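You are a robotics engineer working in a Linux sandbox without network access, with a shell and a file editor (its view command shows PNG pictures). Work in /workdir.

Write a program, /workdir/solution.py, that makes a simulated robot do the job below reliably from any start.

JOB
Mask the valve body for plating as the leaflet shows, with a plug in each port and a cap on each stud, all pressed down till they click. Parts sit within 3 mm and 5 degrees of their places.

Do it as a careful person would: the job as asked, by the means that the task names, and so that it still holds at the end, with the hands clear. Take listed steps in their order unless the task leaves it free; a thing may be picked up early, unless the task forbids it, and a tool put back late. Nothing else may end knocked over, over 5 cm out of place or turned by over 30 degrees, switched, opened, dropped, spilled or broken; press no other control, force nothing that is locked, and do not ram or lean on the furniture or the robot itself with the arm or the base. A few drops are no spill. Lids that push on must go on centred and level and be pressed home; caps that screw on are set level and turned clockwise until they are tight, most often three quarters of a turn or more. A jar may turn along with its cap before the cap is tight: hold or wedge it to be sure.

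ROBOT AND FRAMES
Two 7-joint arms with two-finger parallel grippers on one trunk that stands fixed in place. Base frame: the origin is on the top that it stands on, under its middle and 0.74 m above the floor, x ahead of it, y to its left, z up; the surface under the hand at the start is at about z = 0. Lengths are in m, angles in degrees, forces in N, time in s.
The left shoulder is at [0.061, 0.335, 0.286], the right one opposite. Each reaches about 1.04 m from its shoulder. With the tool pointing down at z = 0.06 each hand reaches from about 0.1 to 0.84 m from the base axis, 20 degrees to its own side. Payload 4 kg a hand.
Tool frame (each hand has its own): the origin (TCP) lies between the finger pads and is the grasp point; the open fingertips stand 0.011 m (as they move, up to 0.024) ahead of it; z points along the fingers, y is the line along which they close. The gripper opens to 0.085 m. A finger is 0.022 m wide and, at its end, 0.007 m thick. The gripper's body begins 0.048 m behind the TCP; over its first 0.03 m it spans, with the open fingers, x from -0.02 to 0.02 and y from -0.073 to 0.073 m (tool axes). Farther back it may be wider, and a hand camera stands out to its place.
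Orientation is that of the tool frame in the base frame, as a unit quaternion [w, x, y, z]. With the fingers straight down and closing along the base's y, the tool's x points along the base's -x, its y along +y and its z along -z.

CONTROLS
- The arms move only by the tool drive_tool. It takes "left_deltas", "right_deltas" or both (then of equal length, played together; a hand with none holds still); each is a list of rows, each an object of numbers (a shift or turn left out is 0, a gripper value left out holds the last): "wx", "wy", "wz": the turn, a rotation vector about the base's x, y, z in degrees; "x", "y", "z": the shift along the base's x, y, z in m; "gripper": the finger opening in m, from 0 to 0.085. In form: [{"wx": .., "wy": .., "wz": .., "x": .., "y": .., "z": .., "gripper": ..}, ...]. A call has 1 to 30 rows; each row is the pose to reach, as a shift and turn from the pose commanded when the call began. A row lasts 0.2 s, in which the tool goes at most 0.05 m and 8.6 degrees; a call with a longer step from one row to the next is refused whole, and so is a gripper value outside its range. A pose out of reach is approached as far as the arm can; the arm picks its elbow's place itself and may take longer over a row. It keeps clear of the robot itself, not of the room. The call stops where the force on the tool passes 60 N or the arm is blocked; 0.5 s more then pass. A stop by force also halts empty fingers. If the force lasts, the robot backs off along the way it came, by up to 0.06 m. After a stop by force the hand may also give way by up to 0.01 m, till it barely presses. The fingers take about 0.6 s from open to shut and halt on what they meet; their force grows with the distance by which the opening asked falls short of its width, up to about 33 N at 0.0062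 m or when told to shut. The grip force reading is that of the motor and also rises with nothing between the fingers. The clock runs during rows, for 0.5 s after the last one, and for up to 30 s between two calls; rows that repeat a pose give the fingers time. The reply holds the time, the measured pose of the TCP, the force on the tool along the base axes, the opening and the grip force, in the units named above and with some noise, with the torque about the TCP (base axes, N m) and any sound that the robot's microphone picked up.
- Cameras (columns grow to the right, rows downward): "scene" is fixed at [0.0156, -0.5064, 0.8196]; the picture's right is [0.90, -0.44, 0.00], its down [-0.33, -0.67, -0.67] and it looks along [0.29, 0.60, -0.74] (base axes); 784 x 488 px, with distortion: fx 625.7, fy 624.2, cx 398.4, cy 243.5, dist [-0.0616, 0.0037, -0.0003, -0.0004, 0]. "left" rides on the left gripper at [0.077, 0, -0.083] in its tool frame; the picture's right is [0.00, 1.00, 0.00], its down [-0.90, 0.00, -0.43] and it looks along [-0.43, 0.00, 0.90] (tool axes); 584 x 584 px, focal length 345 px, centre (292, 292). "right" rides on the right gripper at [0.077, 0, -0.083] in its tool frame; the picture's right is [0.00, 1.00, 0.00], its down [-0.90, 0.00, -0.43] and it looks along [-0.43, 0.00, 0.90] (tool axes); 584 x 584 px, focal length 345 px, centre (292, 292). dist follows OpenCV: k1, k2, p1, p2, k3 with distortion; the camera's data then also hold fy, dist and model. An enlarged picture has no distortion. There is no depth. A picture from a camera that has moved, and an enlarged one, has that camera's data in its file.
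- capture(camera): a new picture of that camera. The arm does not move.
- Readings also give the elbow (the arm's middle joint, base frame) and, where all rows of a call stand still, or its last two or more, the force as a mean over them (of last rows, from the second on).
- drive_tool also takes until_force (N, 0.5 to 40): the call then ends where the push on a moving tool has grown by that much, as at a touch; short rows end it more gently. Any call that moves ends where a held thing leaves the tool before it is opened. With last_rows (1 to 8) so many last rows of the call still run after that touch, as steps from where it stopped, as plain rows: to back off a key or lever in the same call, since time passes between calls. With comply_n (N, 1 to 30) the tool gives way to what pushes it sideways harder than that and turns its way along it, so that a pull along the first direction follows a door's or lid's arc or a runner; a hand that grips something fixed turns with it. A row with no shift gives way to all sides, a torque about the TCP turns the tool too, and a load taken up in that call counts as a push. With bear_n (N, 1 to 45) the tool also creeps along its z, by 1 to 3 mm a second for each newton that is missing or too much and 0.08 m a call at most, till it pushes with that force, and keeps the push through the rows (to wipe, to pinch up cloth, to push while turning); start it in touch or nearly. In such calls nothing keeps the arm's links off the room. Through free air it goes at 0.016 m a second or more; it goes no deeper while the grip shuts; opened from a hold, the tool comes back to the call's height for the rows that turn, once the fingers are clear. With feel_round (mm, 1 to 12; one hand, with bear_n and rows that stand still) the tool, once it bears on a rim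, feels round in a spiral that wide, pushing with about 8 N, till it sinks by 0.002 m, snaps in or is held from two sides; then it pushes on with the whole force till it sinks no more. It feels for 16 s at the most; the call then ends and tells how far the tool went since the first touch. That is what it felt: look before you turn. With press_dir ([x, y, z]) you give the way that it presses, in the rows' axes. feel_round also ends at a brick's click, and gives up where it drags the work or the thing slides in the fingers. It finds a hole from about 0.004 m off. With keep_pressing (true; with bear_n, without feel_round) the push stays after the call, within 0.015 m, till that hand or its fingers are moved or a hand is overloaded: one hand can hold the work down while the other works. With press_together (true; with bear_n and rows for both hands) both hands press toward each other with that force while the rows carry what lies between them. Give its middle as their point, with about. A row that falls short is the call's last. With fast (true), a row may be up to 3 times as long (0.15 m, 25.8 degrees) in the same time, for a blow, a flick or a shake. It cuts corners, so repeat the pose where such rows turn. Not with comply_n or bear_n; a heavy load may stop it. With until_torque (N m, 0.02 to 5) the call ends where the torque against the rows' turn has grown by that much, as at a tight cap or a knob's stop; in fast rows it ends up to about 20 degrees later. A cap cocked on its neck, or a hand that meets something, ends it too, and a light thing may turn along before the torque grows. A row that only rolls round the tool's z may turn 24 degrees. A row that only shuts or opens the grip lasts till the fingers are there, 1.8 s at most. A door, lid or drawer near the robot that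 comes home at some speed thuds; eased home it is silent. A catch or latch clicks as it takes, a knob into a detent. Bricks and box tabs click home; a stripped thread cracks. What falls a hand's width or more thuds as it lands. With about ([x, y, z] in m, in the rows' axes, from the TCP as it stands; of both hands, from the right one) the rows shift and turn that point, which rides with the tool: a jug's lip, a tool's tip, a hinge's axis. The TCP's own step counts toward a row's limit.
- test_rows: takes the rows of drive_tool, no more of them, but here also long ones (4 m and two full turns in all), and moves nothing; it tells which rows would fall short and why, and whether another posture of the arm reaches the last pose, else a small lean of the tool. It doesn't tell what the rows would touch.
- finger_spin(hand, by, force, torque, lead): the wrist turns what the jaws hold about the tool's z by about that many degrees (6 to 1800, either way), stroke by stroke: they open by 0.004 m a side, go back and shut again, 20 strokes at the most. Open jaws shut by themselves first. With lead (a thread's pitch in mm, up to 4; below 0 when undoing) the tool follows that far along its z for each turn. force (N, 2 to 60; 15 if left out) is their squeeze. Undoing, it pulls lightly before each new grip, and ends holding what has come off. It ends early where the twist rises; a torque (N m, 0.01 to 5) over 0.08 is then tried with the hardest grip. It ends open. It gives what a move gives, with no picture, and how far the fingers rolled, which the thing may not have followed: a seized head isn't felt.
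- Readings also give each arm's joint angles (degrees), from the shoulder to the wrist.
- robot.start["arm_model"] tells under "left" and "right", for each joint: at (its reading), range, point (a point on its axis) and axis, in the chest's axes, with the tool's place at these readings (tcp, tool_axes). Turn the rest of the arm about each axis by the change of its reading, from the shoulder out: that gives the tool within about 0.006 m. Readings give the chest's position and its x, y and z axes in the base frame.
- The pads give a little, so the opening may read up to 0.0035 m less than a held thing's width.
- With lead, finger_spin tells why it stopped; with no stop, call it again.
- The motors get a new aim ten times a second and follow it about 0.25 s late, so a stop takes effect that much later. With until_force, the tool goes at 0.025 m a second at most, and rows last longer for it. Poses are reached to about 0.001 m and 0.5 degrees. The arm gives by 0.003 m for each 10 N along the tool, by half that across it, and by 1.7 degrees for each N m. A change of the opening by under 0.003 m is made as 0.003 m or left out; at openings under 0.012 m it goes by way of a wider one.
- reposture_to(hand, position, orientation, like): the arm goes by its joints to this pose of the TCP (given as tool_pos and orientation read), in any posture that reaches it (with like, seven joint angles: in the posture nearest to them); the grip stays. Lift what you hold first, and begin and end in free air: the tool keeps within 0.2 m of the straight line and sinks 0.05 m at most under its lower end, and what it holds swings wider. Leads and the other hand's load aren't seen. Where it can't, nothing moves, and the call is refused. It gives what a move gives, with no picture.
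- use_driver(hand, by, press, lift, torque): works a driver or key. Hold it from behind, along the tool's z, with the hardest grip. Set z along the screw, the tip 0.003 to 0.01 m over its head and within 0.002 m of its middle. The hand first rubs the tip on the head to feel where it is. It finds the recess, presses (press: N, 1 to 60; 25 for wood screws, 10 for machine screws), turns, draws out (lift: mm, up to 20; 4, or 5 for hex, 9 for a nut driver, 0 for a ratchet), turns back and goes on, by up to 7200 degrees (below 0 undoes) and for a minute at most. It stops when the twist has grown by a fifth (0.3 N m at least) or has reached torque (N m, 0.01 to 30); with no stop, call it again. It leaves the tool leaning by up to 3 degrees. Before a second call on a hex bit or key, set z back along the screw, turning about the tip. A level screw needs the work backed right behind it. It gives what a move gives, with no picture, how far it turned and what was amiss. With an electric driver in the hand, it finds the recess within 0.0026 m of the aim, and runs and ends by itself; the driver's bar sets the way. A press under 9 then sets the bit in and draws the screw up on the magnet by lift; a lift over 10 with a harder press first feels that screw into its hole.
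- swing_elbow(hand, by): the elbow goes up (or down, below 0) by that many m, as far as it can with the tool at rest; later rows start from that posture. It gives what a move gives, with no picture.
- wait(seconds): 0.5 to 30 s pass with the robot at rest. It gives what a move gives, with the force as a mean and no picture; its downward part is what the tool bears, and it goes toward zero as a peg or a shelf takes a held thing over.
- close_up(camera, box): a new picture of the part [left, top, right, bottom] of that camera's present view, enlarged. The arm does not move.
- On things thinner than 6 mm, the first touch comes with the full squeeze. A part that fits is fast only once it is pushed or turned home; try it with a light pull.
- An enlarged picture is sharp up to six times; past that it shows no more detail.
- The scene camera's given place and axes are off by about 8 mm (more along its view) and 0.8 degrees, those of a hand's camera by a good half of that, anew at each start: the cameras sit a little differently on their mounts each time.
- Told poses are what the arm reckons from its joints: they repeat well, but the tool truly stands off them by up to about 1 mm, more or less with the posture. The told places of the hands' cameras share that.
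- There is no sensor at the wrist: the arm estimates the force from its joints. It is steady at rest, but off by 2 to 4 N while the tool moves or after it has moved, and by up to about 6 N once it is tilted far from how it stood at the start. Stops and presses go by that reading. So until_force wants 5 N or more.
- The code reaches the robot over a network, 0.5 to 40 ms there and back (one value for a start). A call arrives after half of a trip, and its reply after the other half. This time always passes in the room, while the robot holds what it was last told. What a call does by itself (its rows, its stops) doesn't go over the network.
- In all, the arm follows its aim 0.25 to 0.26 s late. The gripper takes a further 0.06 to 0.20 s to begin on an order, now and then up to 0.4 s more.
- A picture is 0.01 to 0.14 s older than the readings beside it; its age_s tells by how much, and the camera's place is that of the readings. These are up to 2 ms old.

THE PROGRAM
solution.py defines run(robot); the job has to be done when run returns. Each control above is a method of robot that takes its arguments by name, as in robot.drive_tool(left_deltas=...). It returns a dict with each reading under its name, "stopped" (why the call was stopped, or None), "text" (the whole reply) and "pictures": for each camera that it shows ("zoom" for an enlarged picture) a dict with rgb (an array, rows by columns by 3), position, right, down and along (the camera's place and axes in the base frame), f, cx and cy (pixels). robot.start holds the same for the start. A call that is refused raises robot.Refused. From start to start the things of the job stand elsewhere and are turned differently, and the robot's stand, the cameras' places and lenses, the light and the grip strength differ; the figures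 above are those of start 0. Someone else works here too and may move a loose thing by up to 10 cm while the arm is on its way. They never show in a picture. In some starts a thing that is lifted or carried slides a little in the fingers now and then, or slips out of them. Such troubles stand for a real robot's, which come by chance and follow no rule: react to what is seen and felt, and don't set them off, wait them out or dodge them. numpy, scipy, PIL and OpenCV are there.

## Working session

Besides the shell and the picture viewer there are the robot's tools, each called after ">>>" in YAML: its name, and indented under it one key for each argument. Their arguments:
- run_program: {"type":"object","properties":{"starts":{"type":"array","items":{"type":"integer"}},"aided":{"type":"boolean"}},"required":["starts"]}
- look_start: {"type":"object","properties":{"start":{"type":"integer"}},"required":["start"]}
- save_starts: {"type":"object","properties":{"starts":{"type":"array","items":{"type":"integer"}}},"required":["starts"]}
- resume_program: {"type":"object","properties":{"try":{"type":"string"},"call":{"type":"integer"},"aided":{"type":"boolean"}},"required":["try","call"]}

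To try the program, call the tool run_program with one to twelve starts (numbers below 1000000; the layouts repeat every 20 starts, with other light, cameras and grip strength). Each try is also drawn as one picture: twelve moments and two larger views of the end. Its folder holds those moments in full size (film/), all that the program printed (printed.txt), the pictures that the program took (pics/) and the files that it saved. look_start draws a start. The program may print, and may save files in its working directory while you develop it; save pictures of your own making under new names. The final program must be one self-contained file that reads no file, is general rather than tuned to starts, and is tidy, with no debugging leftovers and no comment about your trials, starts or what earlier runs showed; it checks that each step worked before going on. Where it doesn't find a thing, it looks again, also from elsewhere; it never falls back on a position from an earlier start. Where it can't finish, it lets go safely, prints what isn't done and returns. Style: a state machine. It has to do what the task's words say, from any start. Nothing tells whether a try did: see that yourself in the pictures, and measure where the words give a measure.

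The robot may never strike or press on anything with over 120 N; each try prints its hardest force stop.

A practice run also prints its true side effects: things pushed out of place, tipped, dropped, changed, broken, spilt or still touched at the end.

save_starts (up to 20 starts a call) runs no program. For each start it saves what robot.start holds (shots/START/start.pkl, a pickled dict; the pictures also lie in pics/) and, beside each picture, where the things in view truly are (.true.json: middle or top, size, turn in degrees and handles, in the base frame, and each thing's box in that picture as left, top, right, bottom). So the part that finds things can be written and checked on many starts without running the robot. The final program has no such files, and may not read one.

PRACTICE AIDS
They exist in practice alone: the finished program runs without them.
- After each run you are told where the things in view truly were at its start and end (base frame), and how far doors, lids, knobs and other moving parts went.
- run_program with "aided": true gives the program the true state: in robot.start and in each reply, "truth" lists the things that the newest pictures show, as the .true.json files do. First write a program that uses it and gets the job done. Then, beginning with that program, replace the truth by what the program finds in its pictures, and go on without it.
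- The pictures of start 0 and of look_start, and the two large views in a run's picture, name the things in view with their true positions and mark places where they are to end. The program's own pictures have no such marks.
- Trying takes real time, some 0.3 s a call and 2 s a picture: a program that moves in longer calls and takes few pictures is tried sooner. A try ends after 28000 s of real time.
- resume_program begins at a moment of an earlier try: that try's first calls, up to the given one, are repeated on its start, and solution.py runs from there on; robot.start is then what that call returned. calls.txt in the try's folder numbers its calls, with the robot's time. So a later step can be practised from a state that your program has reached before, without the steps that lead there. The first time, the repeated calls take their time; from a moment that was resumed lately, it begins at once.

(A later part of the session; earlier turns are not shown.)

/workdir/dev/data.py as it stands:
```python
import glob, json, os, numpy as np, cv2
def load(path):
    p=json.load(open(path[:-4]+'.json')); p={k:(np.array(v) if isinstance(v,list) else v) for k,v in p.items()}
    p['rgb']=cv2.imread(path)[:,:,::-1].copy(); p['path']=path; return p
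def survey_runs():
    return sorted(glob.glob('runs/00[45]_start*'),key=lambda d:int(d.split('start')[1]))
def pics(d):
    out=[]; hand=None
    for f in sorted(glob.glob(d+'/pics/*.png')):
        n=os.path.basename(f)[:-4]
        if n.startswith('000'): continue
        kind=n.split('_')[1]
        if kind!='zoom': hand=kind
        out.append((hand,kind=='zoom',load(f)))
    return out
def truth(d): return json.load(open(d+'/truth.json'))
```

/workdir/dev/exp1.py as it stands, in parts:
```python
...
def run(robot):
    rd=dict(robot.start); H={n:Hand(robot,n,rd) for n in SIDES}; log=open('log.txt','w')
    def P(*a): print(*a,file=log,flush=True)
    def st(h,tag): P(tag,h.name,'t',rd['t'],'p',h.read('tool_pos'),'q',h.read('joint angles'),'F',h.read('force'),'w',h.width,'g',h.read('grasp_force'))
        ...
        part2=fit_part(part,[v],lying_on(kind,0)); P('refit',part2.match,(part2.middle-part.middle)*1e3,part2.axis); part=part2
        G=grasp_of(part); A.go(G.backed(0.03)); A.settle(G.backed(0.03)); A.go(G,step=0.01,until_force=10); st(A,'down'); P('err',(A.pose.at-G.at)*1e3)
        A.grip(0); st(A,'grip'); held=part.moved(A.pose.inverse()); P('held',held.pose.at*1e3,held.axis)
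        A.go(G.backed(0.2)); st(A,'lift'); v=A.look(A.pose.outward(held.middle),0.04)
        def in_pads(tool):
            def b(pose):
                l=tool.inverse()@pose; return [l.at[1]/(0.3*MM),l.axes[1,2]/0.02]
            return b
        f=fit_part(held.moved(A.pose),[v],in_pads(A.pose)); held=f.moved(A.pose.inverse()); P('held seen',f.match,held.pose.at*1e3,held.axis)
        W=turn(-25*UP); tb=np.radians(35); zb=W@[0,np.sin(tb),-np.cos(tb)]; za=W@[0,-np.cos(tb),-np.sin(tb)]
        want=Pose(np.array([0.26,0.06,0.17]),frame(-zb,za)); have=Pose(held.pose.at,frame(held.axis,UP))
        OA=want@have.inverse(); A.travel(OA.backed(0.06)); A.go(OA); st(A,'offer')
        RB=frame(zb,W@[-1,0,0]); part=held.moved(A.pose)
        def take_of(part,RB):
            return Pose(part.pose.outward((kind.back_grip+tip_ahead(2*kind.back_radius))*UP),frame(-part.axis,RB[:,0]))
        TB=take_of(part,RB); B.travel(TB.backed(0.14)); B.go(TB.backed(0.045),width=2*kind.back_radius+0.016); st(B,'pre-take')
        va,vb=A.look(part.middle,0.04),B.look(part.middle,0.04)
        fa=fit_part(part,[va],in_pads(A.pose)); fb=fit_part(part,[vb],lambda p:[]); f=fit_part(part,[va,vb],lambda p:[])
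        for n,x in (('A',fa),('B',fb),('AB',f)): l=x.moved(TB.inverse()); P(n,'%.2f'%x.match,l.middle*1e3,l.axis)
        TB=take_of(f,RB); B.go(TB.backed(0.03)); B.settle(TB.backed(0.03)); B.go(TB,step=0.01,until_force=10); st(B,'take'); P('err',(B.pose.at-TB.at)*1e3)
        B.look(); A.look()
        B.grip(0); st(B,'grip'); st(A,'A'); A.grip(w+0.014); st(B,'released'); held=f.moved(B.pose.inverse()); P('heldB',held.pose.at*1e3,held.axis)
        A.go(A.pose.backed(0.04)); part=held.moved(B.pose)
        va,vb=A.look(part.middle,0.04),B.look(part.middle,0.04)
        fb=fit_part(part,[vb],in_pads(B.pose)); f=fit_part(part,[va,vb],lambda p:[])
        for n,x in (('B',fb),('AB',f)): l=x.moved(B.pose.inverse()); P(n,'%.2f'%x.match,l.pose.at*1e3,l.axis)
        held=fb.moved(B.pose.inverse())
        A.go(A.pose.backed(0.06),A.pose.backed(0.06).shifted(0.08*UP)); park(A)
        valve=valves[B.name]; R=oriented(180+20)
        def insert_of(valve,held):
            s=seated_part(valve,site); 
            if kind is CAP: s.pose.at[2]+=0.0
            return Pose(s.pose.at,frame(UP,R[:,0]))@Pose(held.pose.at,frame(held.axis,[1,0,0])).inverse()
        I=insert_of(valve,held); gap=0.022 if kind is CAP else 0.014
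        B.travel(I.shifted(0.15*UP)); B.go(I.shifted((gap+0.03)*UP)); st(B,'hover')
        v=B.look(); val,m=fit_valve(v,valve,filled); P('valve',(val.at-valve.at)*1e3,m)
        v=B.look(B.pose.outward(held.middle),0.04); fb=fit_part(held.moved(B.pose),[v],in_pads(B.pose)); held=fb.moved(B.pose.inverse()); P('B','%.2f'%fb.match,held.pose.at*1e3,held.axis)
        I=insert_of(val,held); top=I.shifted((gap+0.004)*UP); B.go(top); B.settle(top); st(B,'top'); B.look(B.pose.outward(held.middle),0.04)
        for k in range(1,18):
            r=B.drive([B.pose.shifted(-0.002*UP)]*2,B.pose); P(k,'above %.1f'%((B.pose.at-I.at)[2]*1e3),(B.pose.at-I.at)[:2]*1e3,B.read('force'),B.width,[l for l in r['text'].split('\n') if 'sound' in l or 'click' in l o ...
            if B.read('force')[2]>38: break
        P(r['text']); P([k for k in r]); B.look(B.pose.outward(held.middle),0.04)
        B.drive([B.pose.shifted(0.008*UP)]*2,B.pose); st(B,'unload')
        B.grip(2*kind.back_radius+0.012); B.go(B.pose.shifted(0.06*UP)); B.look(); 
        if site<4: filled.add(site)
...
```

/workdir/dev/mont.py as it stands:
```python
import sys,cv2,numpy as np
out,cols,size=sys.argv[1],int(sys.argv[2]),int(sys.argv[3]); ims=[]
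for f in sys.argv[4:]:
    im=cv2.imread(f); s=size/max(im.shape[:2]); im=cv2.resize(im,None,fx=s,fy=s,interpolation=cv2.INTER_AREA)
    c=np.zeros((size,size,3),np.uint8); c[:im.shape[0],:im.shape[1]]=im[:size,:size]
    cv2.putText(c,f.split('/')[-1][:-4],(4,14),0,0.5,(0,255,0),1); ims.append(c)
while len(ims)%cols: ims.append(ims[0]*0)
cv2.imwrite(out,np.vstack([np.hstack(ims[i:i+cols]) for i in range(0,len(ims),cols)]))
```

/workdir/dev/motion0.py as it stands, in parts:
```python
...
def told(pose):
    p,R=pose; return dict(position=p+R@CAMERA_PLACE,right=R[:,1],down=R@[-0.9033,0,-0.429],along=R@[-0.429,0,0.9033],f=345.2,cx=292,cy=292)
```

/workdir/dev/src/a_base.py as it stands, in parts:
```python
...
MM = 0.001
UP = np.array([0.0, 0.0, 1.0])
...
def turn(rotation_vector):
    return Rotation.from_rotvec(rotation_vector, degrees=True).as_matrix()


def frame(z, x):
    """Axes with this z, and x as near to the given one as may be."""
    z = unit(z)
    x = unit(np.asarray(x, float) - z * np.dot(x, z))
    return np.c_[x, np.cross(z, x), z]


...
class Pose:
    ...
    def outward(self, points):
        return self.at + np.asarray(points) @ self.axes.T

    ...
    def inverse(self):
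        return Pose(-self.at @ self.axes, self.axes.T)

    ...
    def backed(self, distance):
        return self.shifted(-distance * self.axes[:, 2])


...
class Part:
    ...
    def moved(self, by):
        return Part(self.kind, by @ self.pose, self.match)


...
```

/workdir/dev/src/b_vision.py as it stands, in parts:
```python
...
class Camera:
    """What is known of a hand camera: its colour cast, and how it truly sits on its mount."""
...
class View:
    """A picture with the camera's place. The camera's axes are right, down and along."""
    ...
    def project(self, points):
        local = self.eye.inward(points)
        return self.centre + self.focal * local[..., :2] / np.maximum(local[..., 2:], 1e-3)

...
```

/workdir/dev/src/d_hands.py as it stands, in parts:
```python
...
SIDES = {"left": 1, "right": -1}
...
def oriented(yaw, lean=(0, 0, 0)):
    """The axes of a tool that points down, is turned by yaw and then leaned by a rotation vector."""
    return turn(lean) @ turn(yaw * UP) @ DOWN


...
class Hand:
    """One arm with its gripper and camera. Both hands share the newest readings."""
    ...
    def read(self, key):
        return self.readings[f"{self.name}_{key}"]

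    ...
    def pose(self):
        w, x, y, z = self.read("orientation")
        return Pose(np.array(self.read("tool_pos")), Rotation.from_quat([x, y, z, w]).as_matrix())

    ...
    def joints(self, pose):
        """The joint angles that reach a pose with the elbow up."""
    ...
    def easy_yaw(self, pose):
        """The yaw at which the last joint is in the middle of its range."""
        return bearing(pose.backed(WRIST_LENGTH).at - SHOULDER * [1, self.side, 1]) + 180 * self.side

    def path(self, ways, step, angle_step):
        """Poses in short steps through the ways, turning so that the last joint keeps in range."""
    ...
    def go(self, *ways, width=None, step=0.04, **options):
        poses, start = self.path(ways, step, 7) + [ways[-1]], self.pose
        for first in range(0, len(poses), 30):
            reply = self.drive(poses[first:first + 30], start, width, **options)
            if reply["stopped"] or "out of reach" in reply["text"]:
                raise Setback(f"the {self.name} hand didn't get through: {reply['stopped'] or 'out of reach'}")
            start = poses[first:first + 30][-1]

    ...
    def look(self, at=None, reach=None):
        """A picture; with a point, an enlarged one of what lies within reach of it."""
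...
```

View /workdir/dev/a.png

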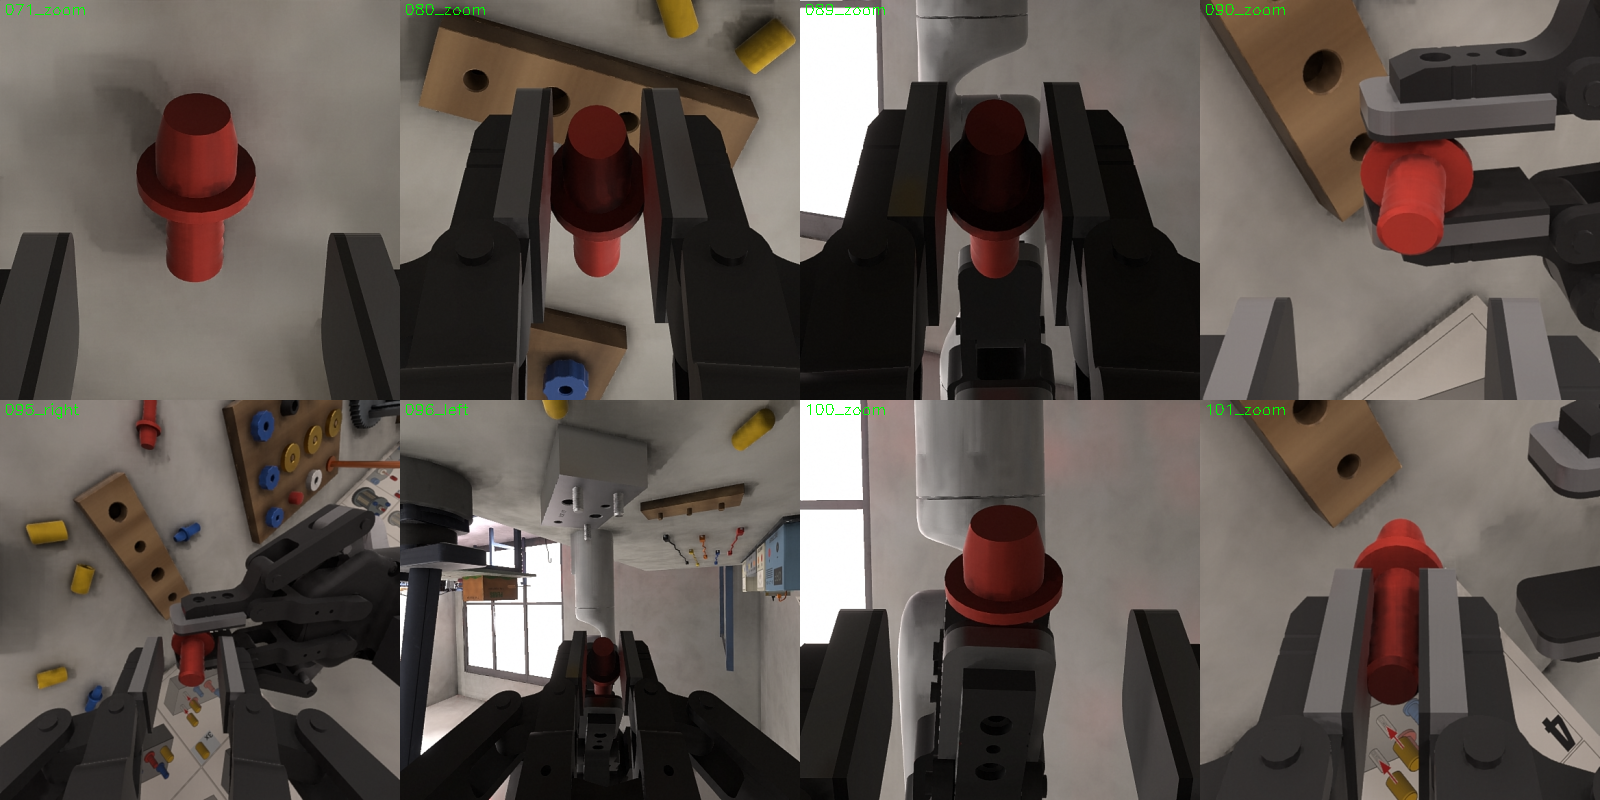

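```bash
cd /workdir
cat > dev/t_ho.py <<'EOF'
exec(''.join(open(f'dev/src/{n}.py').read() for n in ('a_base','b_vision','d_hands')))
np.set_printoptions(precision=2,suppress=True,linewidth=190)
A,B=Hand(None,'left',{}),Hand(None,'right',{}); out=[]
for x,y,z,tb,az,lean,cam in product((.30,.33,.36),(-.04,0,.04,.08),(.15,.18),(15,25,35,45),(-20,-10,0,10,20),(-20,-10,0,10,20),(-1,1)):
    W=turn(az*UP)@turn([0,lean,0]); t=np.radians(tb); zb=W@[0,np.sin(t),-np.cos(t)]; H=np.array([x,y,z])
    qs=[]
    TB=Pose(H-zb*.047,frame(zb,W@[cam,0,0])); qs+=[B.joints(TB),B.joints(TB.backed(.1))]; ws=[TB.backed(.31).at,TB.backed(.41).at]
    for sl in (0,13):
        t2=np.radians(tb+sl); za=W@[0,-np.cos(t2),-np.sin(t2)]
        OA=Pose(H-za*.012-zb*.008,frame(za,zb)); qs+=[A.joints(OA),A.joints(OA.backed(.07))]; ws+=[OA.backed(.38).at]
    qs=np.array(qs); m=min(qs[:,1].min(),(abs(qs[:,5]).min())*.7,(117-abs(qs[:,5]).max()),(145-qs[:,3].max())*2,(175-abs(qs[:,6]).max()))
    if max(w[0] for w in ws)<.43: out.append((m,(x,y,z,tb,az,lean,cam),qs))
out.sort(key=lambda o:-o[0])
for m,p,q in out[:10]: print(round(m),p,q[0].round(),q[1].round(),q[2].round(),q[3].round())
print()
for m,p,q in out:
    if p[4]==0 and p[5]==0 and m>14: print(round(m),p,q[0].round(),q[1].round(),q[2].round(),q[3].round())
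EOF
python3 dev/t_ho.py
```

```text
22 (0.3, 0.08, 0.15, 15, -10, 20, -1) [ 41.  28.   0.  98. -30.  58. 143.] [ 36.  22.   0.  88. -26.  74. 140.] [ -8.  51.   0. 129. -66.  76. -21.] [-18.  49.   0. 123. -55.  81. -28.]
22 (0.3, 0.08, 0.15, 15, -10, 20, 1) [ 41.  28.   0.  98. -30.  58. -37.] [ 36.  22.   0.  88. -26.  74. -40.] [ -8.  51.   0. 129. -66.  76. -21.] [-18.  49.   0. 123. -55.  81. -28.]
21 (0.3, 0.08, 0.18, 15, -10, 20, -1) [ 41.  26.   0.  95. -28.  63. 140.] [ 36.  21.   0.  84. -25.  78. 137.] [ -8.  46.   0. 129. -65.  78. -25.] [-18.  44.   0. 123. -54.  83. -31.]
21 (0.3, 0.08, 0.18, 15, -10, 20, 1) [ 41.  26.   0.  95. -28.  63. -40.] [ 36.  21.   0.  84. -25.  78. -43.] [ -8.  46.   0. 129. -65.  78. -25.] [-18.  44.   0. 123. -54.  83. -31.]
20 (0.3, 0.04, 0.15, 15, -10, 20, -1) [ 37.  25.   0. 103. -30.  58. 147.] [ 32.  20.   0.  92. -25.  74. 144.] [ -1.  51.   0. 129. -73.  76. -20.] [-12.  48.   0. 125. -61.  79. -27.]
20 (0.3, 0.04, 0.15, 15, -10, 20, 1) [ 37.  25.   0. 103. -30.  58. -33.] [ 32.  20.   0.  92. -25.  74. -36.] [ -1.  51.   0. 129. -73.  76. -20.] [-12.  48.   0. 125. -61.  79. -27.]
19 (0.3, 0.08, 0.15, 35, 0, 20, 1) [ 31.  27.   0. 112. -54.  52.   1.] [ 22.  19.   0. 106. -44.  66.  -6.] [ -2.  34.   0. 133. -67.  62. -39.] [-12.  28.   0. 128. -55.  69. -47.]
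19 (0.33, 0.08, 0.15, 15, 0, 10, -1) [ 44.  27.   0.  95. -22.  56. 147.] [ 40.  21.   0.  86. -19.  71. 144.] [-11.  51.   0. 135. -77.  74.  -4.] [-23.  47.   0. 132. -64.  76. -12.]
19 (0.33, 0.08, 0.15, 15, 0, 10, 1) [ 44.  27.   0.  95. -22.  56. -33.] [ 40.  21.   0.  86. -19.  71. -36.] [-11.  51.   0. 135. -77.  74.  -4.] [-23.  47.   0. 132. -64.  76. -12.]
19 (0.3, 0.04, 0.15, 45, 0, 20, 1) [ 20.  27.   0. 123. -67.  54.  25.] [  8.  19.   0. 118. -53.  67.  16.] [ 12.  28.   0. 128. -65.  55. -57.] [  3.  22.   0. 123. -53.  64. -64.]

17 (0.36, 0.08, 0.15, 15, 0, 0, -1) [ 47.  25.   0.  99. -14.  46. 142.] [ 44.  17.   0.  92. -12.  62. 141.] [-11.  50.   0. 133. -80.  74.   3.] [-23.  47.   0. 130. -66.  76.  -3.]
17 (0.36, 0.08, 0.15, 15, 0, 0, 1) [ 47.  25.   0.  99. -14.  46. -38.] [ 44.  17.   0.  92. -12.  62. -39.] [-11.  50.   0. 133. -80.  74.   3.] [-23.  47.   0. 130. -66.  76.  -3.]
15 (0.36, 0.08, 0.18, 15, 0, 0, -1) [ 47.  22.   0.  96. -13.  51. 141.] [ 44.  15.   0.  88. -12.  67. 139.] [-11.  44.   0. 133. -79.  75.  -2.] [-23.  42.   0. 130. -65.  78.  -8.]
15 (0.36, 0.08, 0.18, 15, 0, 0, 1) [ 47.  22.   0.  96. -13.  51. -39.] [ 44.  15.   0.  88. -12.  67. -41.] [-11.  44.   0. 133. -79.  75.  -2.] [-23.  42.   0. 130. -65.  78.  -8.]
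```

```bash
cd /workdir && python3 - <<'EOF'
s=open('dev/exp1.py').read()
s=s.replace("W=turn(-25*UP); tb=np.radians(35)","W=turn([0,15,0]); tb=np.radians(25)").replace("np.array([0.26,0.06,0.17])","np.array([0.30,0.07,0.17])").replace("RB=frame(zb,W@[-1,0,0])","RB=frame(zb,W@[1,0,0])")
s=s.replace("held=f.moved(A.pose.inverse()); P('held seen',f.match,held.pose.at*1e3,held.axis)","l=f.moved(A.pose.inverse()); P('held seen',f.match,l.pose.at*1e3,l.axis)")
s=s.replace("TB=take_of(f,RB); B.go(TB.backed(0.03))","f=part; TB=take_of(f,RB); B.go(TB.backed(0.03))")
s=s.replace("        held=fb.moved(B.pose.inverse())\n","")
s=s.replace("held=fb.moved(B.pose.inverse()); P('B','%.2f'%fb.match,held.pose.at*1e3,held.axis)","l=fb.moved(B.pose.inverse()); P('B','%.2f'%fb.match,l.pose.at*1e3,l.axis)")
s=s.replace("R=oriented(180+20)","R=oriented(B.easy_yaw(valve))")
s=s.replace("""    def P(*a)""","""    import pickle; views=[]; look=Hand.look
    def spy(h,*a):
        v=look(h,*a); views.append(dict(hand=h.name,told=(v.told.at,v.told.axes),off=(h.camera.offset.at,h.camera.offset.axes),white=h.camera.white,rd={k:x for k,x in rd.items() if k not in('pictures','truth')})); pickle.dump(views,open('views.pkl','wb')); return v
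    Hand.look=spy
    def P(*a)""")
open('dev/exp1.py','w').write(s)
EOF
cat dev/src/a_base.py dev/src/b_vision.py dev/src/d_hands.py dev/exp1.py > solution.py
```

```text
(no output)
```

>>> run_program:
  starts: [0]
  aided: true

```text
start 0: the program ran to its end; ended at 376 s after 263 calls; force stops 0; side effects: none; picture: runs/008_start0/film.png
truly, at the start (base frame, m): valve body middle [0.173, -0.079, 0.032], turned 45.0 degrees; large masking plug middle [0.331, -0.006, 0.01], turned 162.0 degrees; large masking plug middle [0.186, 0.174, 0.01], turned 136.0 degrees; small masking plug middle [0.304, 0.165, 0.008], turned 20.0 degrees; small masking plug middle [0.414, -0.065, 0.008], turned 3.0 degrees; masking cap middle [0.217, 0.039, 0.009], turned 64.0 degrees; masking cap middle [0.342, -0.066, 0.009], turned 144.0 degrees; masking cap middle [0.271, 0.032, 0.009], turned 127.0 degrees; masking leaflet middle [0.573, -0.095, 0.133], turned -96.0 degrees; cap board middle [0.28, -0.22, 0.012], turned -90.0 degrees; red plug middle [0.37, -0.453, 0.007], turned 90.0 degrees; plug holder middle [0.295, 0.1, 0.011], turned -90.0 degrees; thumb nut middle [0.367, 0.306, 0.026], turned -90.0 degrees; thumb nut middle [0.305, 0.306, 0.026], turned -90.0 degrees; orange plug middle [0.29, -0.483, 0.007], turned 90.0 degrees; rod cap middle [0.367, 0.362, 0.028], turned -90.0 degrees
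truly, at the end (base frame, m): valve body middle [0.173, -0.079, 0.032], turned 45.0 degrees; large masking plug middle [0.171, -0.051, 0.049], turned 145.0 degrees; small masking plug middle [0.12, -0.102, 0.049], turned 146.0 degrees; small masking plug middle [0.414, -0.065, 0.008], turned 3.0 degrees; masking cap middle [0.217, 0.039, 0.009], turned 64.0 degrees; masking cap middle [0.196, -0.026, 0.056], turned 165.0 degrees; masking cap middle [0.271, 0.032, 0.009], turned 127.0 degrees; orange plug middle [0.29, -0.483, 0.007], turned 90.0 degrees; black plug middle [0.21, -0.433, 0.007], turned 90.0 degrees; red plug middle [0.37, -0.453, 0.007], turned 90.0 degrees
```

```bash
cd /workdir && sed -n '/=====/,$p' runs/008_start0/log.txt | grep -v '^park' | sed 's/ q \[[^]]*\]//; s/\[\]//' | cut -c1-260
```

```text
===== large plug [ 0.33 -0.01  0.01]
over left t 108.1 p [0.331, -0.0061, 0.2095] F [-1.1, 1.1, -0.8] w 0.0851 g 0.1
[np.float64(0.9140518417462483), np.float64(0.29678362573099415)]
[329.84  -5.84  10.38] [-0.31  0.92 -0.23]
refit 1.0 [-0.19 -0.03  0.16] [-0.3   0.93 -0.23]
down left t 121.6 p [0.3329, -0.0164, 0.0282] F [-1.4, 1.3, 1.0] w 0.0363 g 0.0
err [-0.39  0.58  0.99]
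grip left t 122.7 p [0.3329, -0.0164, 0.0281] F [-1.5, 1.3, 1.1] w 0.0189 g 32.7
held [ 8.95 -0.11 12.9 ] [-0.97 -0.    0.23]
lift left t 124.4 p [0.3334, -0.0174, 0.2269] F [-1.3, -0.3, -0.9] w 0.0189 g 32.8
held seen 0.5439469320066335 [ 6.37  0.75 15.36] [-0.98  0.03  0.2 ]
offer left t 132.2 p [0.3026, 0.0807, 0.1805] F [-3.3, 0.1, 1.9] w 0.0189 g 32.7
pre-take right t 140.0 p [0.3213, 0.0305, 0.2507] F [0.0, -0.7, -1.4] w 0.0276 g 0.1
A 0.70 [ 0.51  3.29 21.4 ] [ 0.01 -0.05 -1.  ]
B 0.67 [-1.52 -1.59 30.14] [ 0.07 -0.01 -1.  ]
AB 0.58 [ 0.34 -1.65 27.83] [ 0.04  0.01 -1.  ]
take right t 145.8 p [0.3108, 0.0501, 0.2108] F [-0.3, -0.2, 1.4] w 0.0276 g 0.0
err [-0.14  0.16 -0.31]
grip right t 147.1 p [0.311, 0.0502, 0.2112] F [-1.2, -0.7, 1.2] w 0.0108 g 32.8
A left t 147.1 p [0.3024, 0.0803, 0.1803] F [-3.9, -1.0, 0.9] w 0.0205 g 32.3
released right t 148.2 p [0.311, 0.05, 0.2108] F [-1.2, -1.0, -0.1] w 0.0099 g 32.9
heldB [-0.05 -0.12 47.21] [-0.  0. -1.]
B 0.48 [-6.08 -0.57 60.17] [-0.15 -0.05 -0.99]
AB 0.50 [-0.33 -1.63 48.21] [ 0.03  0.02 -1.  ]
hover right t 159.2 p [0.1702, -0.0498, 0.1177] F [-1.4, 0.3, 1.1] w 0.0099 g 32.6
valve [-0.47  0.15  0.  ] [1.   0.42 0.   0.72]
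B 0.53 [-3.91 -0.82 58.56] [-0.15 -0.06 -0.99]
top right t 160.2 p [0.1699, -0.0498, 0.0919] F [-2.7, -2.1, 1.6] w 0.0099 g 32.4
1 above 15.9 [ 0.06 -0.1 ] [-1.6, -3.2, 0.0] 0.0099 
2 above 13.7 [-0.04 -0.  ] [-2.2, -1.9, 0.5] 0.0099 
3 above 11.6 [ 0.16 -0.2 ] [-1.2, -0.6, 1.0] 0.0099 
4 above 9.6 [ 0.26 -0.4 ] [-0.1, -0.9, 1.3] 0.0099 
5 above 7.6 [ 0.36 -0.7 ] [-0.1, -0.4, 0.6] 0.0113 
6 above 6.1 [ 0.56 -0.5 ] [1.5, -2.6, 2.6] 0.0115 
7 above 4.3 [ 0.56 -0.6 ] [-0.4, -1.9, 1.3] 0.0115 
8 above 3.5 [ 0.66 -0.4 ] [0.1, -3.7, 4.4] 0.0115 
9 above 3.4 [ 0.56 -0.5 ] [0.3, -3.9, 8.8] 0.0115 
10 above 3.3 [ 0.56 -0.4 ] [0.0, -4.8, 14.2] 0.0115 
11 above 3.2 [ 0.66 -0.4 ] [-0.4, -5.7, 19.4] 0.0115 
12 above 2.0 [ 0.86 -1.  ] [-0.2, -7.2, 22.0] 0.0115 ['heard: snap']
13 above 0.9 [ 0.86 -0.7 ] [-1.4, -7.3, 24.5] 0.0115 
14 above -0.3 [ 1.06 -0.4 ] [-1.1, -7.5, 26.5] 0.0115 
15 above -2.4 [ 1.06 -0.  ] [-0.5, -7.2, 27.4] 0.0115 
16 above -3.9 [1.56 0.4 ] [-0.7, -7.5, 29.4] 0.0115 
17 above -4.8 [1.36 0.4 ] [-0.3, -5.9, 32.3] 0.0115 
t: 176.1
left_tool_pos: [0.1798, 0.6302, 0.3397]
left_orientation: [0.0, 0.829, 0.559, 0.0]
left_force: [0.0, -1.0, 0.1]
left_torque: [0.3, -0.02, -0.21]
left_gripper_width: 0.0373
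left_grasp_force: 0.1
left_joint angles: [-60.4, 1.7, 8.4, 98.7, -0.3, 79.6, 0.8]
left_elbow: [0.0619, 0.345, 0.7059]
right_tool_pos: [0.1711, -0.0495, 0.0692]
right_orientation: [0.001, 0.841, 0.542, 0.001]
right_force: [-0.3, -5.9, 32.3]
right_torque: [-0.26, -0.22, 0.15]
right_gripper_width: 0.0115
right_grasp_force: 32.8
right_joint angles: [66.2, 25.0, -2.5, 131.7, 2.9, 23.3, -5.6]
right_elbow: [0.1359, -0.1701, 0.667]
right joints allow a turn about the tool's z of: [230.0, -250.0]
chest position: [0.0, 0.0001, 0.2857]
chest axes: [[1.0, 0.0, 0.0002], [0.0, 1.0, -0.0001], [-0.0002, 0.0001, 1.0]]
['stopped', 'text', 't', 'left_tool_pos', 'left_orientation', 'left_force', 'left_torque', 'left_gripper_width', 'left_grasp_force', 'left_joint angles', 'left_elbow', 'right_tool_pos', 'right_orientation', 'right_force', 'right_torque', 'right_gripper_width',
unload right t 177.0 p [0.1712, -0.0495, 0.0692] F [0.8, -2.6, 12.1] w 0.0115 g 32.8
===== small plug [0.3  0.17 0.01]
over left t 197.9 p [0.3041, 0.165, 0.2081] F [-1.0, 2.6, 0.3] w 0.0373 g 0.1
[np.float64(0.9140401146131805), np.float64(0.5294117647058824)]
[302.95 165.03   8.51] [ 0.21  0.97 -0.13]
refit 1.0 [-0.18  0.27  0.1 ] [ 0.21  0.97 -0.13]
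down left t 209.9 p [0.3002, 0.1545, 0.0272] F [-0.5, 1.2, 1.7] w 0.032 g 0.0
err [-0.01  0.82 -0.21]
grip left t 211.2 p [0.3002, 0.1545, 0.0271] F [-0.5, 1.2, 1.7] w 0.0173 g 32.8
held [ 9.14 -0.18 15.9 ] [-0.99 -0.    0.12]
lift left t 213.2 p [0.3005, 0.1528, 0.2275] F [-1.5, 0.3, -0.1] w 0.0173 g 32.9
held seen 0.8923841059602649 [ 9.56  0.89 14.02] [-0.99  0.01  0.12]
offer left t 222.2 p [0.3037, 0.0823, 0.1825] F [-4.5, 0.6, 1.7] w 0.0173 g 32.9
pre-take right t 230.1 p [0.3217, 0.0308, 0.2494] F [-0.5, -0.9, 0.6] w 0.0276 g 0.1
A 0.70 [  0.14 -10.27  34.63] [-0.01  0.13 -0.99]
B 0.76 [-0.33 -3.69 26.85] [ 0.06  0.03 -1.  ]
AB 0.73 [-0.08 -3.74 27.64] [ 0.01  0.03 -1.  ]
take right t 235.8 p [0.3108, 0.049, 0.2116] F [-0.6, -1.6, 2.2] w 0.0276 g 0.1
err [-0.4  -0.82  0.72]
grip right t 237.3 p [0.3111, 0.0503, 0.2129] F [-0.8, 1.7, 4.6] w 0.0115 g 32.7
A left t 237.3 p [0.3034, 0.0816, 0.1825] F [-4.5, -2.8, 0.2] w 0.0168 g 32.2
released right t 238.6 p [0.3109, 0.0489, 0.2113] F [-0.5, -0.8, 2.0] w 0.0115 g 33.0
heldB [ 0.56 -0.77 48.19] [-0.  0. -1.]
B 0.63 [-2.73 -0.55 55.57] [-0.07 -0.05 -1.  ]
AB 0.59 [ 0.41 -0.84 48.92] [-0.   -0.02 -1.  ]
hover right t 250.2 p [0.1193, -0.1032, 0.1184] F [-0.5, -1.8, -1.1] w 0.0113 g 32.9
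valve [-0.08  0.61  0.  ] [1.   1.   0.78 1.  ]
B 0.66 [ 1.02 -0.73 52.54] [-0.03 -0.04 -1.  ]
top right t 254.0 p [0.12, -0.1013, 0.0928] F [-1.2, -1.0, 0.3] w 0.0113 g 33.2
1 above 16.8 [-0.39  0.49] [-0.4, -1.0, -0.3] 0.0113 
2 above 13.6 [-0.49 -0.11] [-0.6, -3.0, -0.7] 0.0113 
3 above 13.1 [-0.49 -0.21] [-0.9, -2.7, 1.3] 0.0113 
4 above 11.1 [ 0.01 -0.71] [-0.8, -5.5, 4.7] 0.0113 
5 above 9.0 [ 0.01 -0.71] [-1.9, -4.0, 4.4] 0.0115 
6 above 6.6 [-0.09 -1.11] [-2.5, -2.9, 2.0] 0.0115 
7 above 4.7 [-0.09 -0.91] [-1.9, -2.7, 3.0] 0.0115 
8 above 4.3 [-0.09 -0.91] [-1.7, -3.0, 7.1] 0.0115 
9 above 4.2 [-0.09 -0.81] [-1.9, -3.9, 13.9] 0.0115 
10 above 4.1 [-0.09 -0.41] [-2.1, -4.6, 19.6] 0.0115 
11 above 2.7 [ 0.11 -1.31] [-2.3, -5.6, 19.8] 0.0115 ['heard: snap']
12 above 2.4 [ 0.21 -1.11] [-2.5, -6.4, 25.0] 0.0115 
13 above 0.8 [ 0.31 -0.41] [-2.9, -6.2, 25.3] 0.0115 
14 above -1.3 [ 0.21 -0.11] [-3.0, -6.6, 26.1] 0.0115 
15 above -2.4 [0.31 0.29] [-3.2, -5.9, 26.2] 0.0115 
16 above -4.4 [0.61 0.29] [-2.3, -5.2, 27.5] 0.0115 
17 above -5.6 [0.51 0.59] [-0.8, -4.9, 29.7] 0.0115 
t: 269.8
left_tool_pos: [0.18, 0.6305, 0.3405]
left_orientation: [-0.001, 0.828, 0.561, 0.0]
left_force: [-0.6, -0.8, -1.7]
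left_torque: [0.32, -0.16, -0.22]
left_gripper_width: 0.0324
left_grasp_force: 0.1
left_joint angles: [-56.6, 1.7, 12.2, 98.7, -0.2, 79.7, 0.6]
left_elbow: [0.0631, 0.344, 0.7063]
right_tool_pos: [0.1201, -0.1008, 0.0693]
right_orientation: [-0.002, 0.837, 0.548, 0.002]
right_force: [-0.8, -4.9, 29.7]
right_torque: [0.09, -0.16, 0.16]
right_gripper_width: 0.0115
right_grasp_force: 32.9
right_joint angles: [74.5, 20.4, -0.7, 143.2, 1.2, 16.1, -9.9]
right_elbow: [0.104, -0.19, 0.68]
right joints allow a turn about the tool's z of: [230.0, -270.0]
chest position: [0.0, 0.0001, 0.2857]
chest axes: [[1.0, 0.0, 0.0001], [0.0, 1.0, -0.0001], [-0.0001, 0.0001, 1.0]]
['stopped', 'text', 't', 'left_tool_pos', 'left_orientation', 'left_force', 'left_torque', 'left_gripper_width', 'left_grasp_force', 'left_joint angles', 'left_elbow', 'right_tool_pos', 'right_orientation', 'right_force', 'right_torque', 'right_gripper_width',
unload right t 270.8 p [0.1201, -0.1008, 0.0693] F [-0.4, -2.1, 5.5] w 0.0115 g 32.9
===== cap [ 0.34 -0.07  0.01]
over left t 292.2 p [0.3418, -0.0659, 0.2083] F [-1.3, 2.8, 0.1] w 0.0324 g 0.1
[np.float64(0.9794238683127572), np.float64(0.9381443298969072)]
[341.35 -66.4    8.44] [0.59 0.81 0.  ]
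ends [np.float32(-0.19912927), np.float32(0.12160104)]
refit 1.0 [-0.34  0.46 -0.08] [ 0.59  0.81 -0.  ]
down left t 303.0 p [0.3332, -0.0762, 0.0266] F [-2.1, 0.1, 2.8] w 0.0324 g 0.1
err [-0.17  0.26 -0.83]
grip left t 304.3 p [0.3332, -0.0762, 0.0265] F [-2.1, -0.1, 2.7] w 0.0136 g 33.2
held [ 1.11 -0.29 18.11] [-1.  0.  0.]
lift left t 306.2 p [0.3339, -0.0762, 0.2282] F [-1.2, 2.2, -1.3] w 0.0131 g 32.3
held seen 0.47019867549668876 [ 2.27 -0.16 17.5 ] [-1.   -0.    0.05]
offer left t 315.9 p [0.3025, 0.0858, 0.1779] F [-4.0, 1.7, 0.7] w 0.0131 g 32.6
pre-take right t 323.5 p [0.3197, 0.0339, 0.244] F [0.1, -1.0, -0.6] w 0.0324 g 0.1
A 0.52 [ 1.01  7.96 19.21] [ 0.02 -0.16 -0.99]
B 0.81 [-1.86 -3.48 24.4 ] [ 0.52  0.1  -0.85]
AB 0.55 [ 2.   -2.97 28.56] [-0.01  0.03 -1.  ]
take right t 329.3 p [0.3094, 0.0532, 0.2038] F [0.6, -1.5, 1.5] w 0.0324 g 0.0
err [ 0.22 -0.02 -0.44]
grip right t 330.7 p [0.3097, 0.0542, 0.2047] F [0.2, 2.5, 2.5] w 0.0152 g 32.4
A left t 330.7 p [0.3024, 0.085, 0.1774] F [-3.4, -0.6, -1.1] w 0.0145 g 32.8
released right t 332.0 p [0.3095, 0.0532, 0.204] F [0.5, -0.4, 0.7] w 0.0136 g 32.7
heldB [-0.37 -0.18 39.3 ] [-0.  0. -1.]
B 0.55 [-4.82 -0.38 52.86] [-0.24 -0.   -0.97]
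AB 0.50 [-0.63 -0.16 41.2 ] [ 0.    0.05 -1.  ]
hover right t 343.6 p [0.1956, -0.0245, 0.1317] F [-2.2, 0.1, -0.2] w 0.0136 g 32.4
valve [-0.69 -1.    0.  ] [0.75 0.22 0.   0.69]
B 0.47 [ 2.28 -0.29 39.28] [ 0.19 -0.   -0.98]
top right t 347.5 p [0.1947, -0.0249, 0.1064] F [-3.8, 1.0, 4.5] w 0.0136 g 32.5
1 above 26.2 [0.45 0.08] [-2.8, -0.6, 9.7] 0.0136 
2 above 26.1 [0.45 0.18] [-3.0, -1.1, 12.0] 0.0136 
3 above 25.9 [0.25 0.48] [-4.1, -1.5, 16.4] 0.0136 
4 above 17.2 [ 1.25 -0.02] [-0.2, -1.0, 2.7] 0.0163 
5 above 15.1 [ 1.15 -0.02] [-0.5, 2.0, 0.1] 0.0168 
6 above 13.8 [ 1.15 -0.02] [-0.9, 2.2, 2.1] 0.0168 
7 above 11.5 [ 1.35 -0.12] [0.7, 2.4, 2.3] 0.0168 
8 above 9.2 [ 1.25 -0.32] [-0.2, 2.0, 1.9] 0.0168 
9 above 7.3 [ 1.35 -0.12] [0.3, 2.9, 0.6] 0.0168 
10 above 5.4 [1.05 0.18] [2.0, 1.4, 2.5] 0.0168 
11 above 5.1 [1.15 0.18] [0.1, 1.3, 7.3] 0.0168 
12 above 4.1 [1.65 0.08] [0.4, 1.8, 7.2] 0.0168 ['heard: snap']
13 above 4.1 [1.55 0.18] [1.4, -0.6, 12.5] 0.0168 
14 above 4.0 [1.65 0.18] [0.8, -1.6, 18.2] 0.0168 
15 above 3.9 [1.65 0.08] [1.0, -1.4, 22.6] 0.0168 
16 above 1.9 [1.75 0.08] [1.7, -1.7, 24.9] 0.0168 
17 above 0.3 [1.65 0.08] [1.5, -2.7, 24.0] 0.0168 
t: 363.3
left_tool_pos: [0.1798, 0.6299, 0.3399]
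left_orientation: [0.001, 0.828, 0.561, -0.001]
left_force: [-1.3, -1.0, -1.2]
left_torque: [0.27, -0.17, -0.28]
left_gripper_width: 0.0313
left_grasp_force: 0.1
left_joint angles: [-55.9, 1.7, 13.0, 98.8, -0.3, 79.7, 0.7]
left_elbow: [0.0629, 0.344, 0.706]
right_tool_pos: [0.1959, -0.025, 0.0803]
right_orientation: [0.003, 0.839, 0.545, 0.004]
right_force: [1.5, -2.7, 24.0]
right_torque: [0.08, -0.07, 0.24]
right_gripper_width: 0.0168
right_grasp_force: 33.0
right_joint angles: [65.0, 25.6, -1.7, 125.6, 2.8, 28.6, -3.0]
right_elbow: [0.1419, -0.1669, 0.665]
right joints allow a turn about the tool's z of: [230.0, -250.0]
chest position: [0.0, 0.0001, 0.2857]
chest axes: [[1.0, 0.0, 0.0002], [0.0, 1.0, 0.0], [-0.0002, 0.0, 1.0]]
['stopped', 'text', 't', 'left_tool_pos', 'left_orientation', 'left_force', 'left_torque', 'left_gripper_width', 'left_grasp_force', 'left_joint angles', 'left_elbow', 'right_tool_pos', 'right_orientation', 'right_force', 'right_torque', 'right_gripper_width',
unload right t 364.2 p [0.1958, -0.025, 0.0803] F [3.0, 1.2, 5.3] w 0.0168 g 33.4
```

```bash
cd /workdir
ls runs/008_start0/pics/*.png | grep -v 000_ | wc -l; python3 dev/mont.py dev/a.png 5 360 $(ls runs/008_start0/pics/*.png | tail -28)
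```

```text
52
```

View /workdir/dev/a.png

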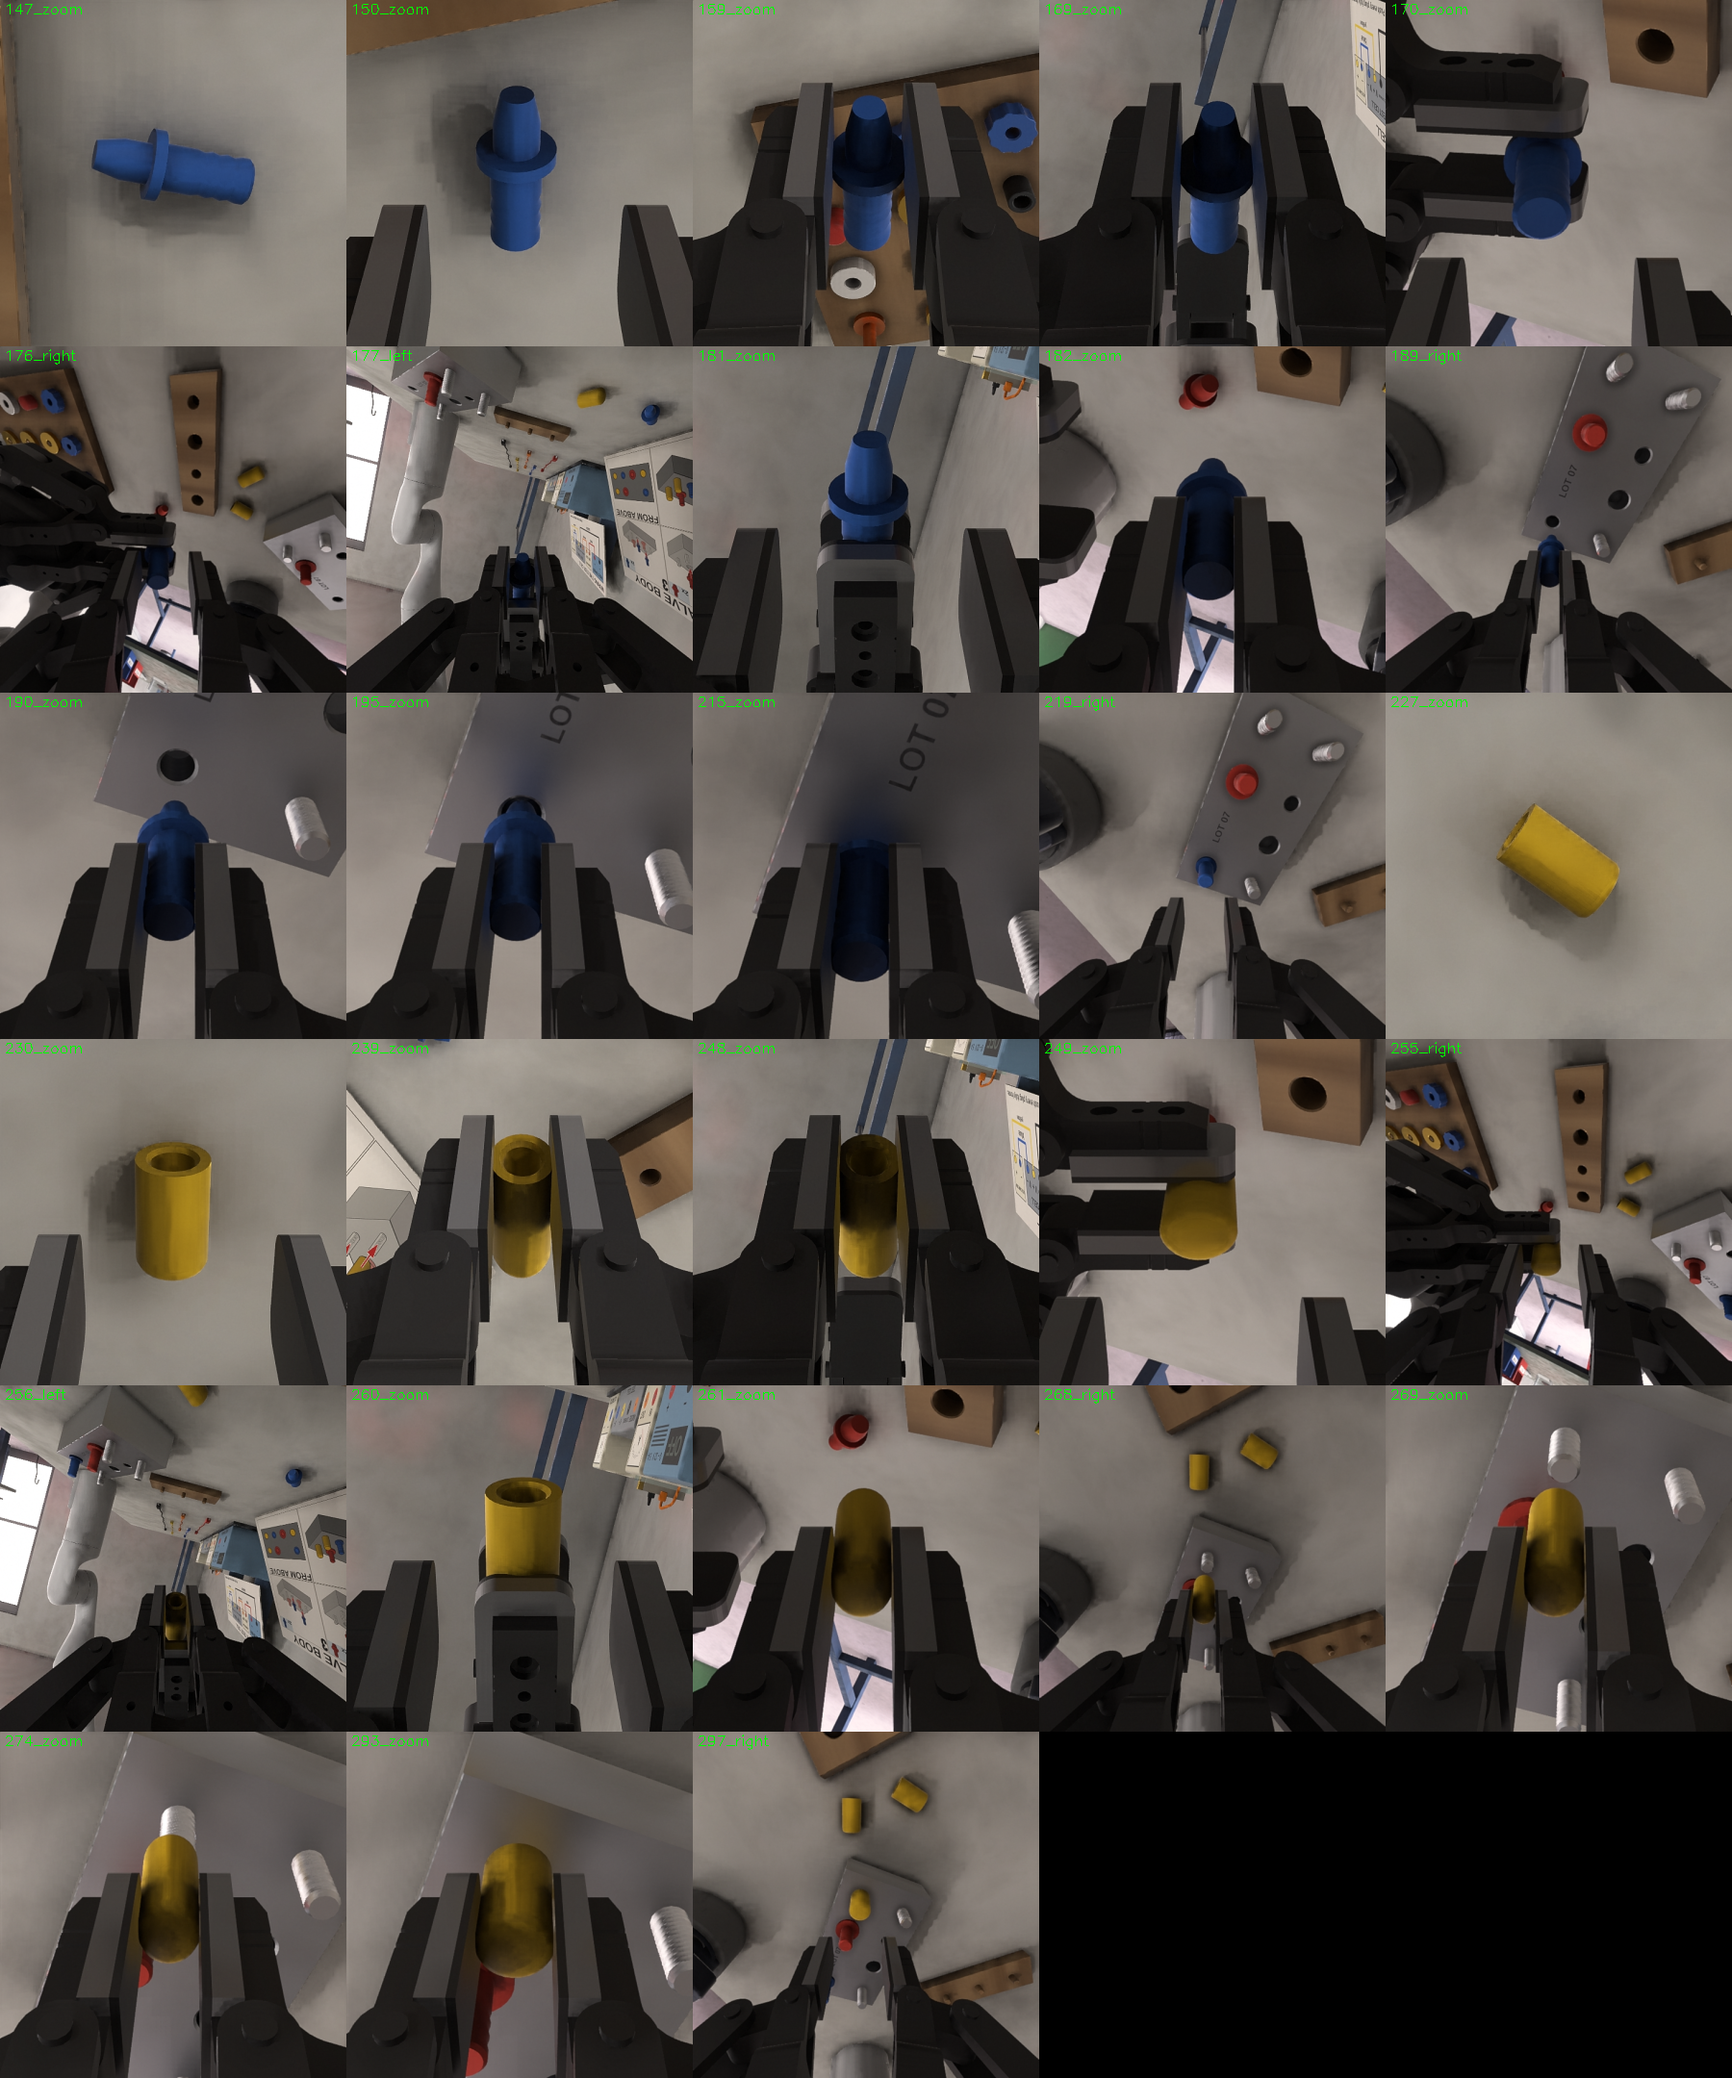

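```bash
cd /workdir && cat > dev/views.py <<'EOF'
import sys,glob,pickle; sys.path.insert(0,'dev')
from data import load
def run_views(d):
    recs=pickle.load(open(d+'/views.pkl','rb')); files=[f for f in sorted(glob.glob(d+'/pics/*.png')) if '/000_' not in f]
    assert len(recs)==len(files),(len(recs),len(files))
    return {int(f.split('/')[-1].split('_')[0]):(r,f) for r,f in zip(recs,files)}
EOF
cat > dev/t_grip.py <<'EOF'
import sys; sys.path.insert(0,'dev')
from views import *
exec(''.join(open(f'dev/src/{n}.py').read() for n in ('a_base','b_vision','d_hands')))
def tip_ahead(w): return .011+np.sqrt(.0575**2-(.037-(.0854-w)/2)**2)-.044
def blocks(w):
    t=tip_ahead(w); out=[]
    for s in (-1,1):
        for hx,y0,y1,z0,z1 in [(11,0,7.5,0,37.5),(7.5,7.5,15,6,37.5),(19.5,6,31,41,64)]:
            out.append(np.array([[x*hx*MM,s*(w/2+y*MM),t-z*MM] for x in(-1,1) for y in(y0,y1) for z in(z0,z1)]))
    return out
V=run_views('runs/008_start0'); ims=[]
for n in (170,176,181,249,255,261):
    r,f=V[n]; p=load(f); cam=Camera(); cam.white=r['white']; cam.offset=Pose(*r['off']); v=View(p,cam); im=p['rgb'][:,:,::-1].copy(); im=(255*(im/255.)**.55).astype(np.uint8)
    for name in SIDES:
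        h=Hand(None,name,r['rd'])
        for b in blocks(h.width):
            px=v.project(h.pose.outward(b)); cv2.polylines(im,[cv2.convexHull(np.int32(px))],True,(0,255,0) if name=='left' else (255,0,255),1)
    ims.append(im)
cv2.imwrite('dev/a.png',np.vstack([np.hstack(ims[:3]),np.hstack(ims[3:])]))
EOF
python3 dev/t_grip.py
```

```text
(no output)
```

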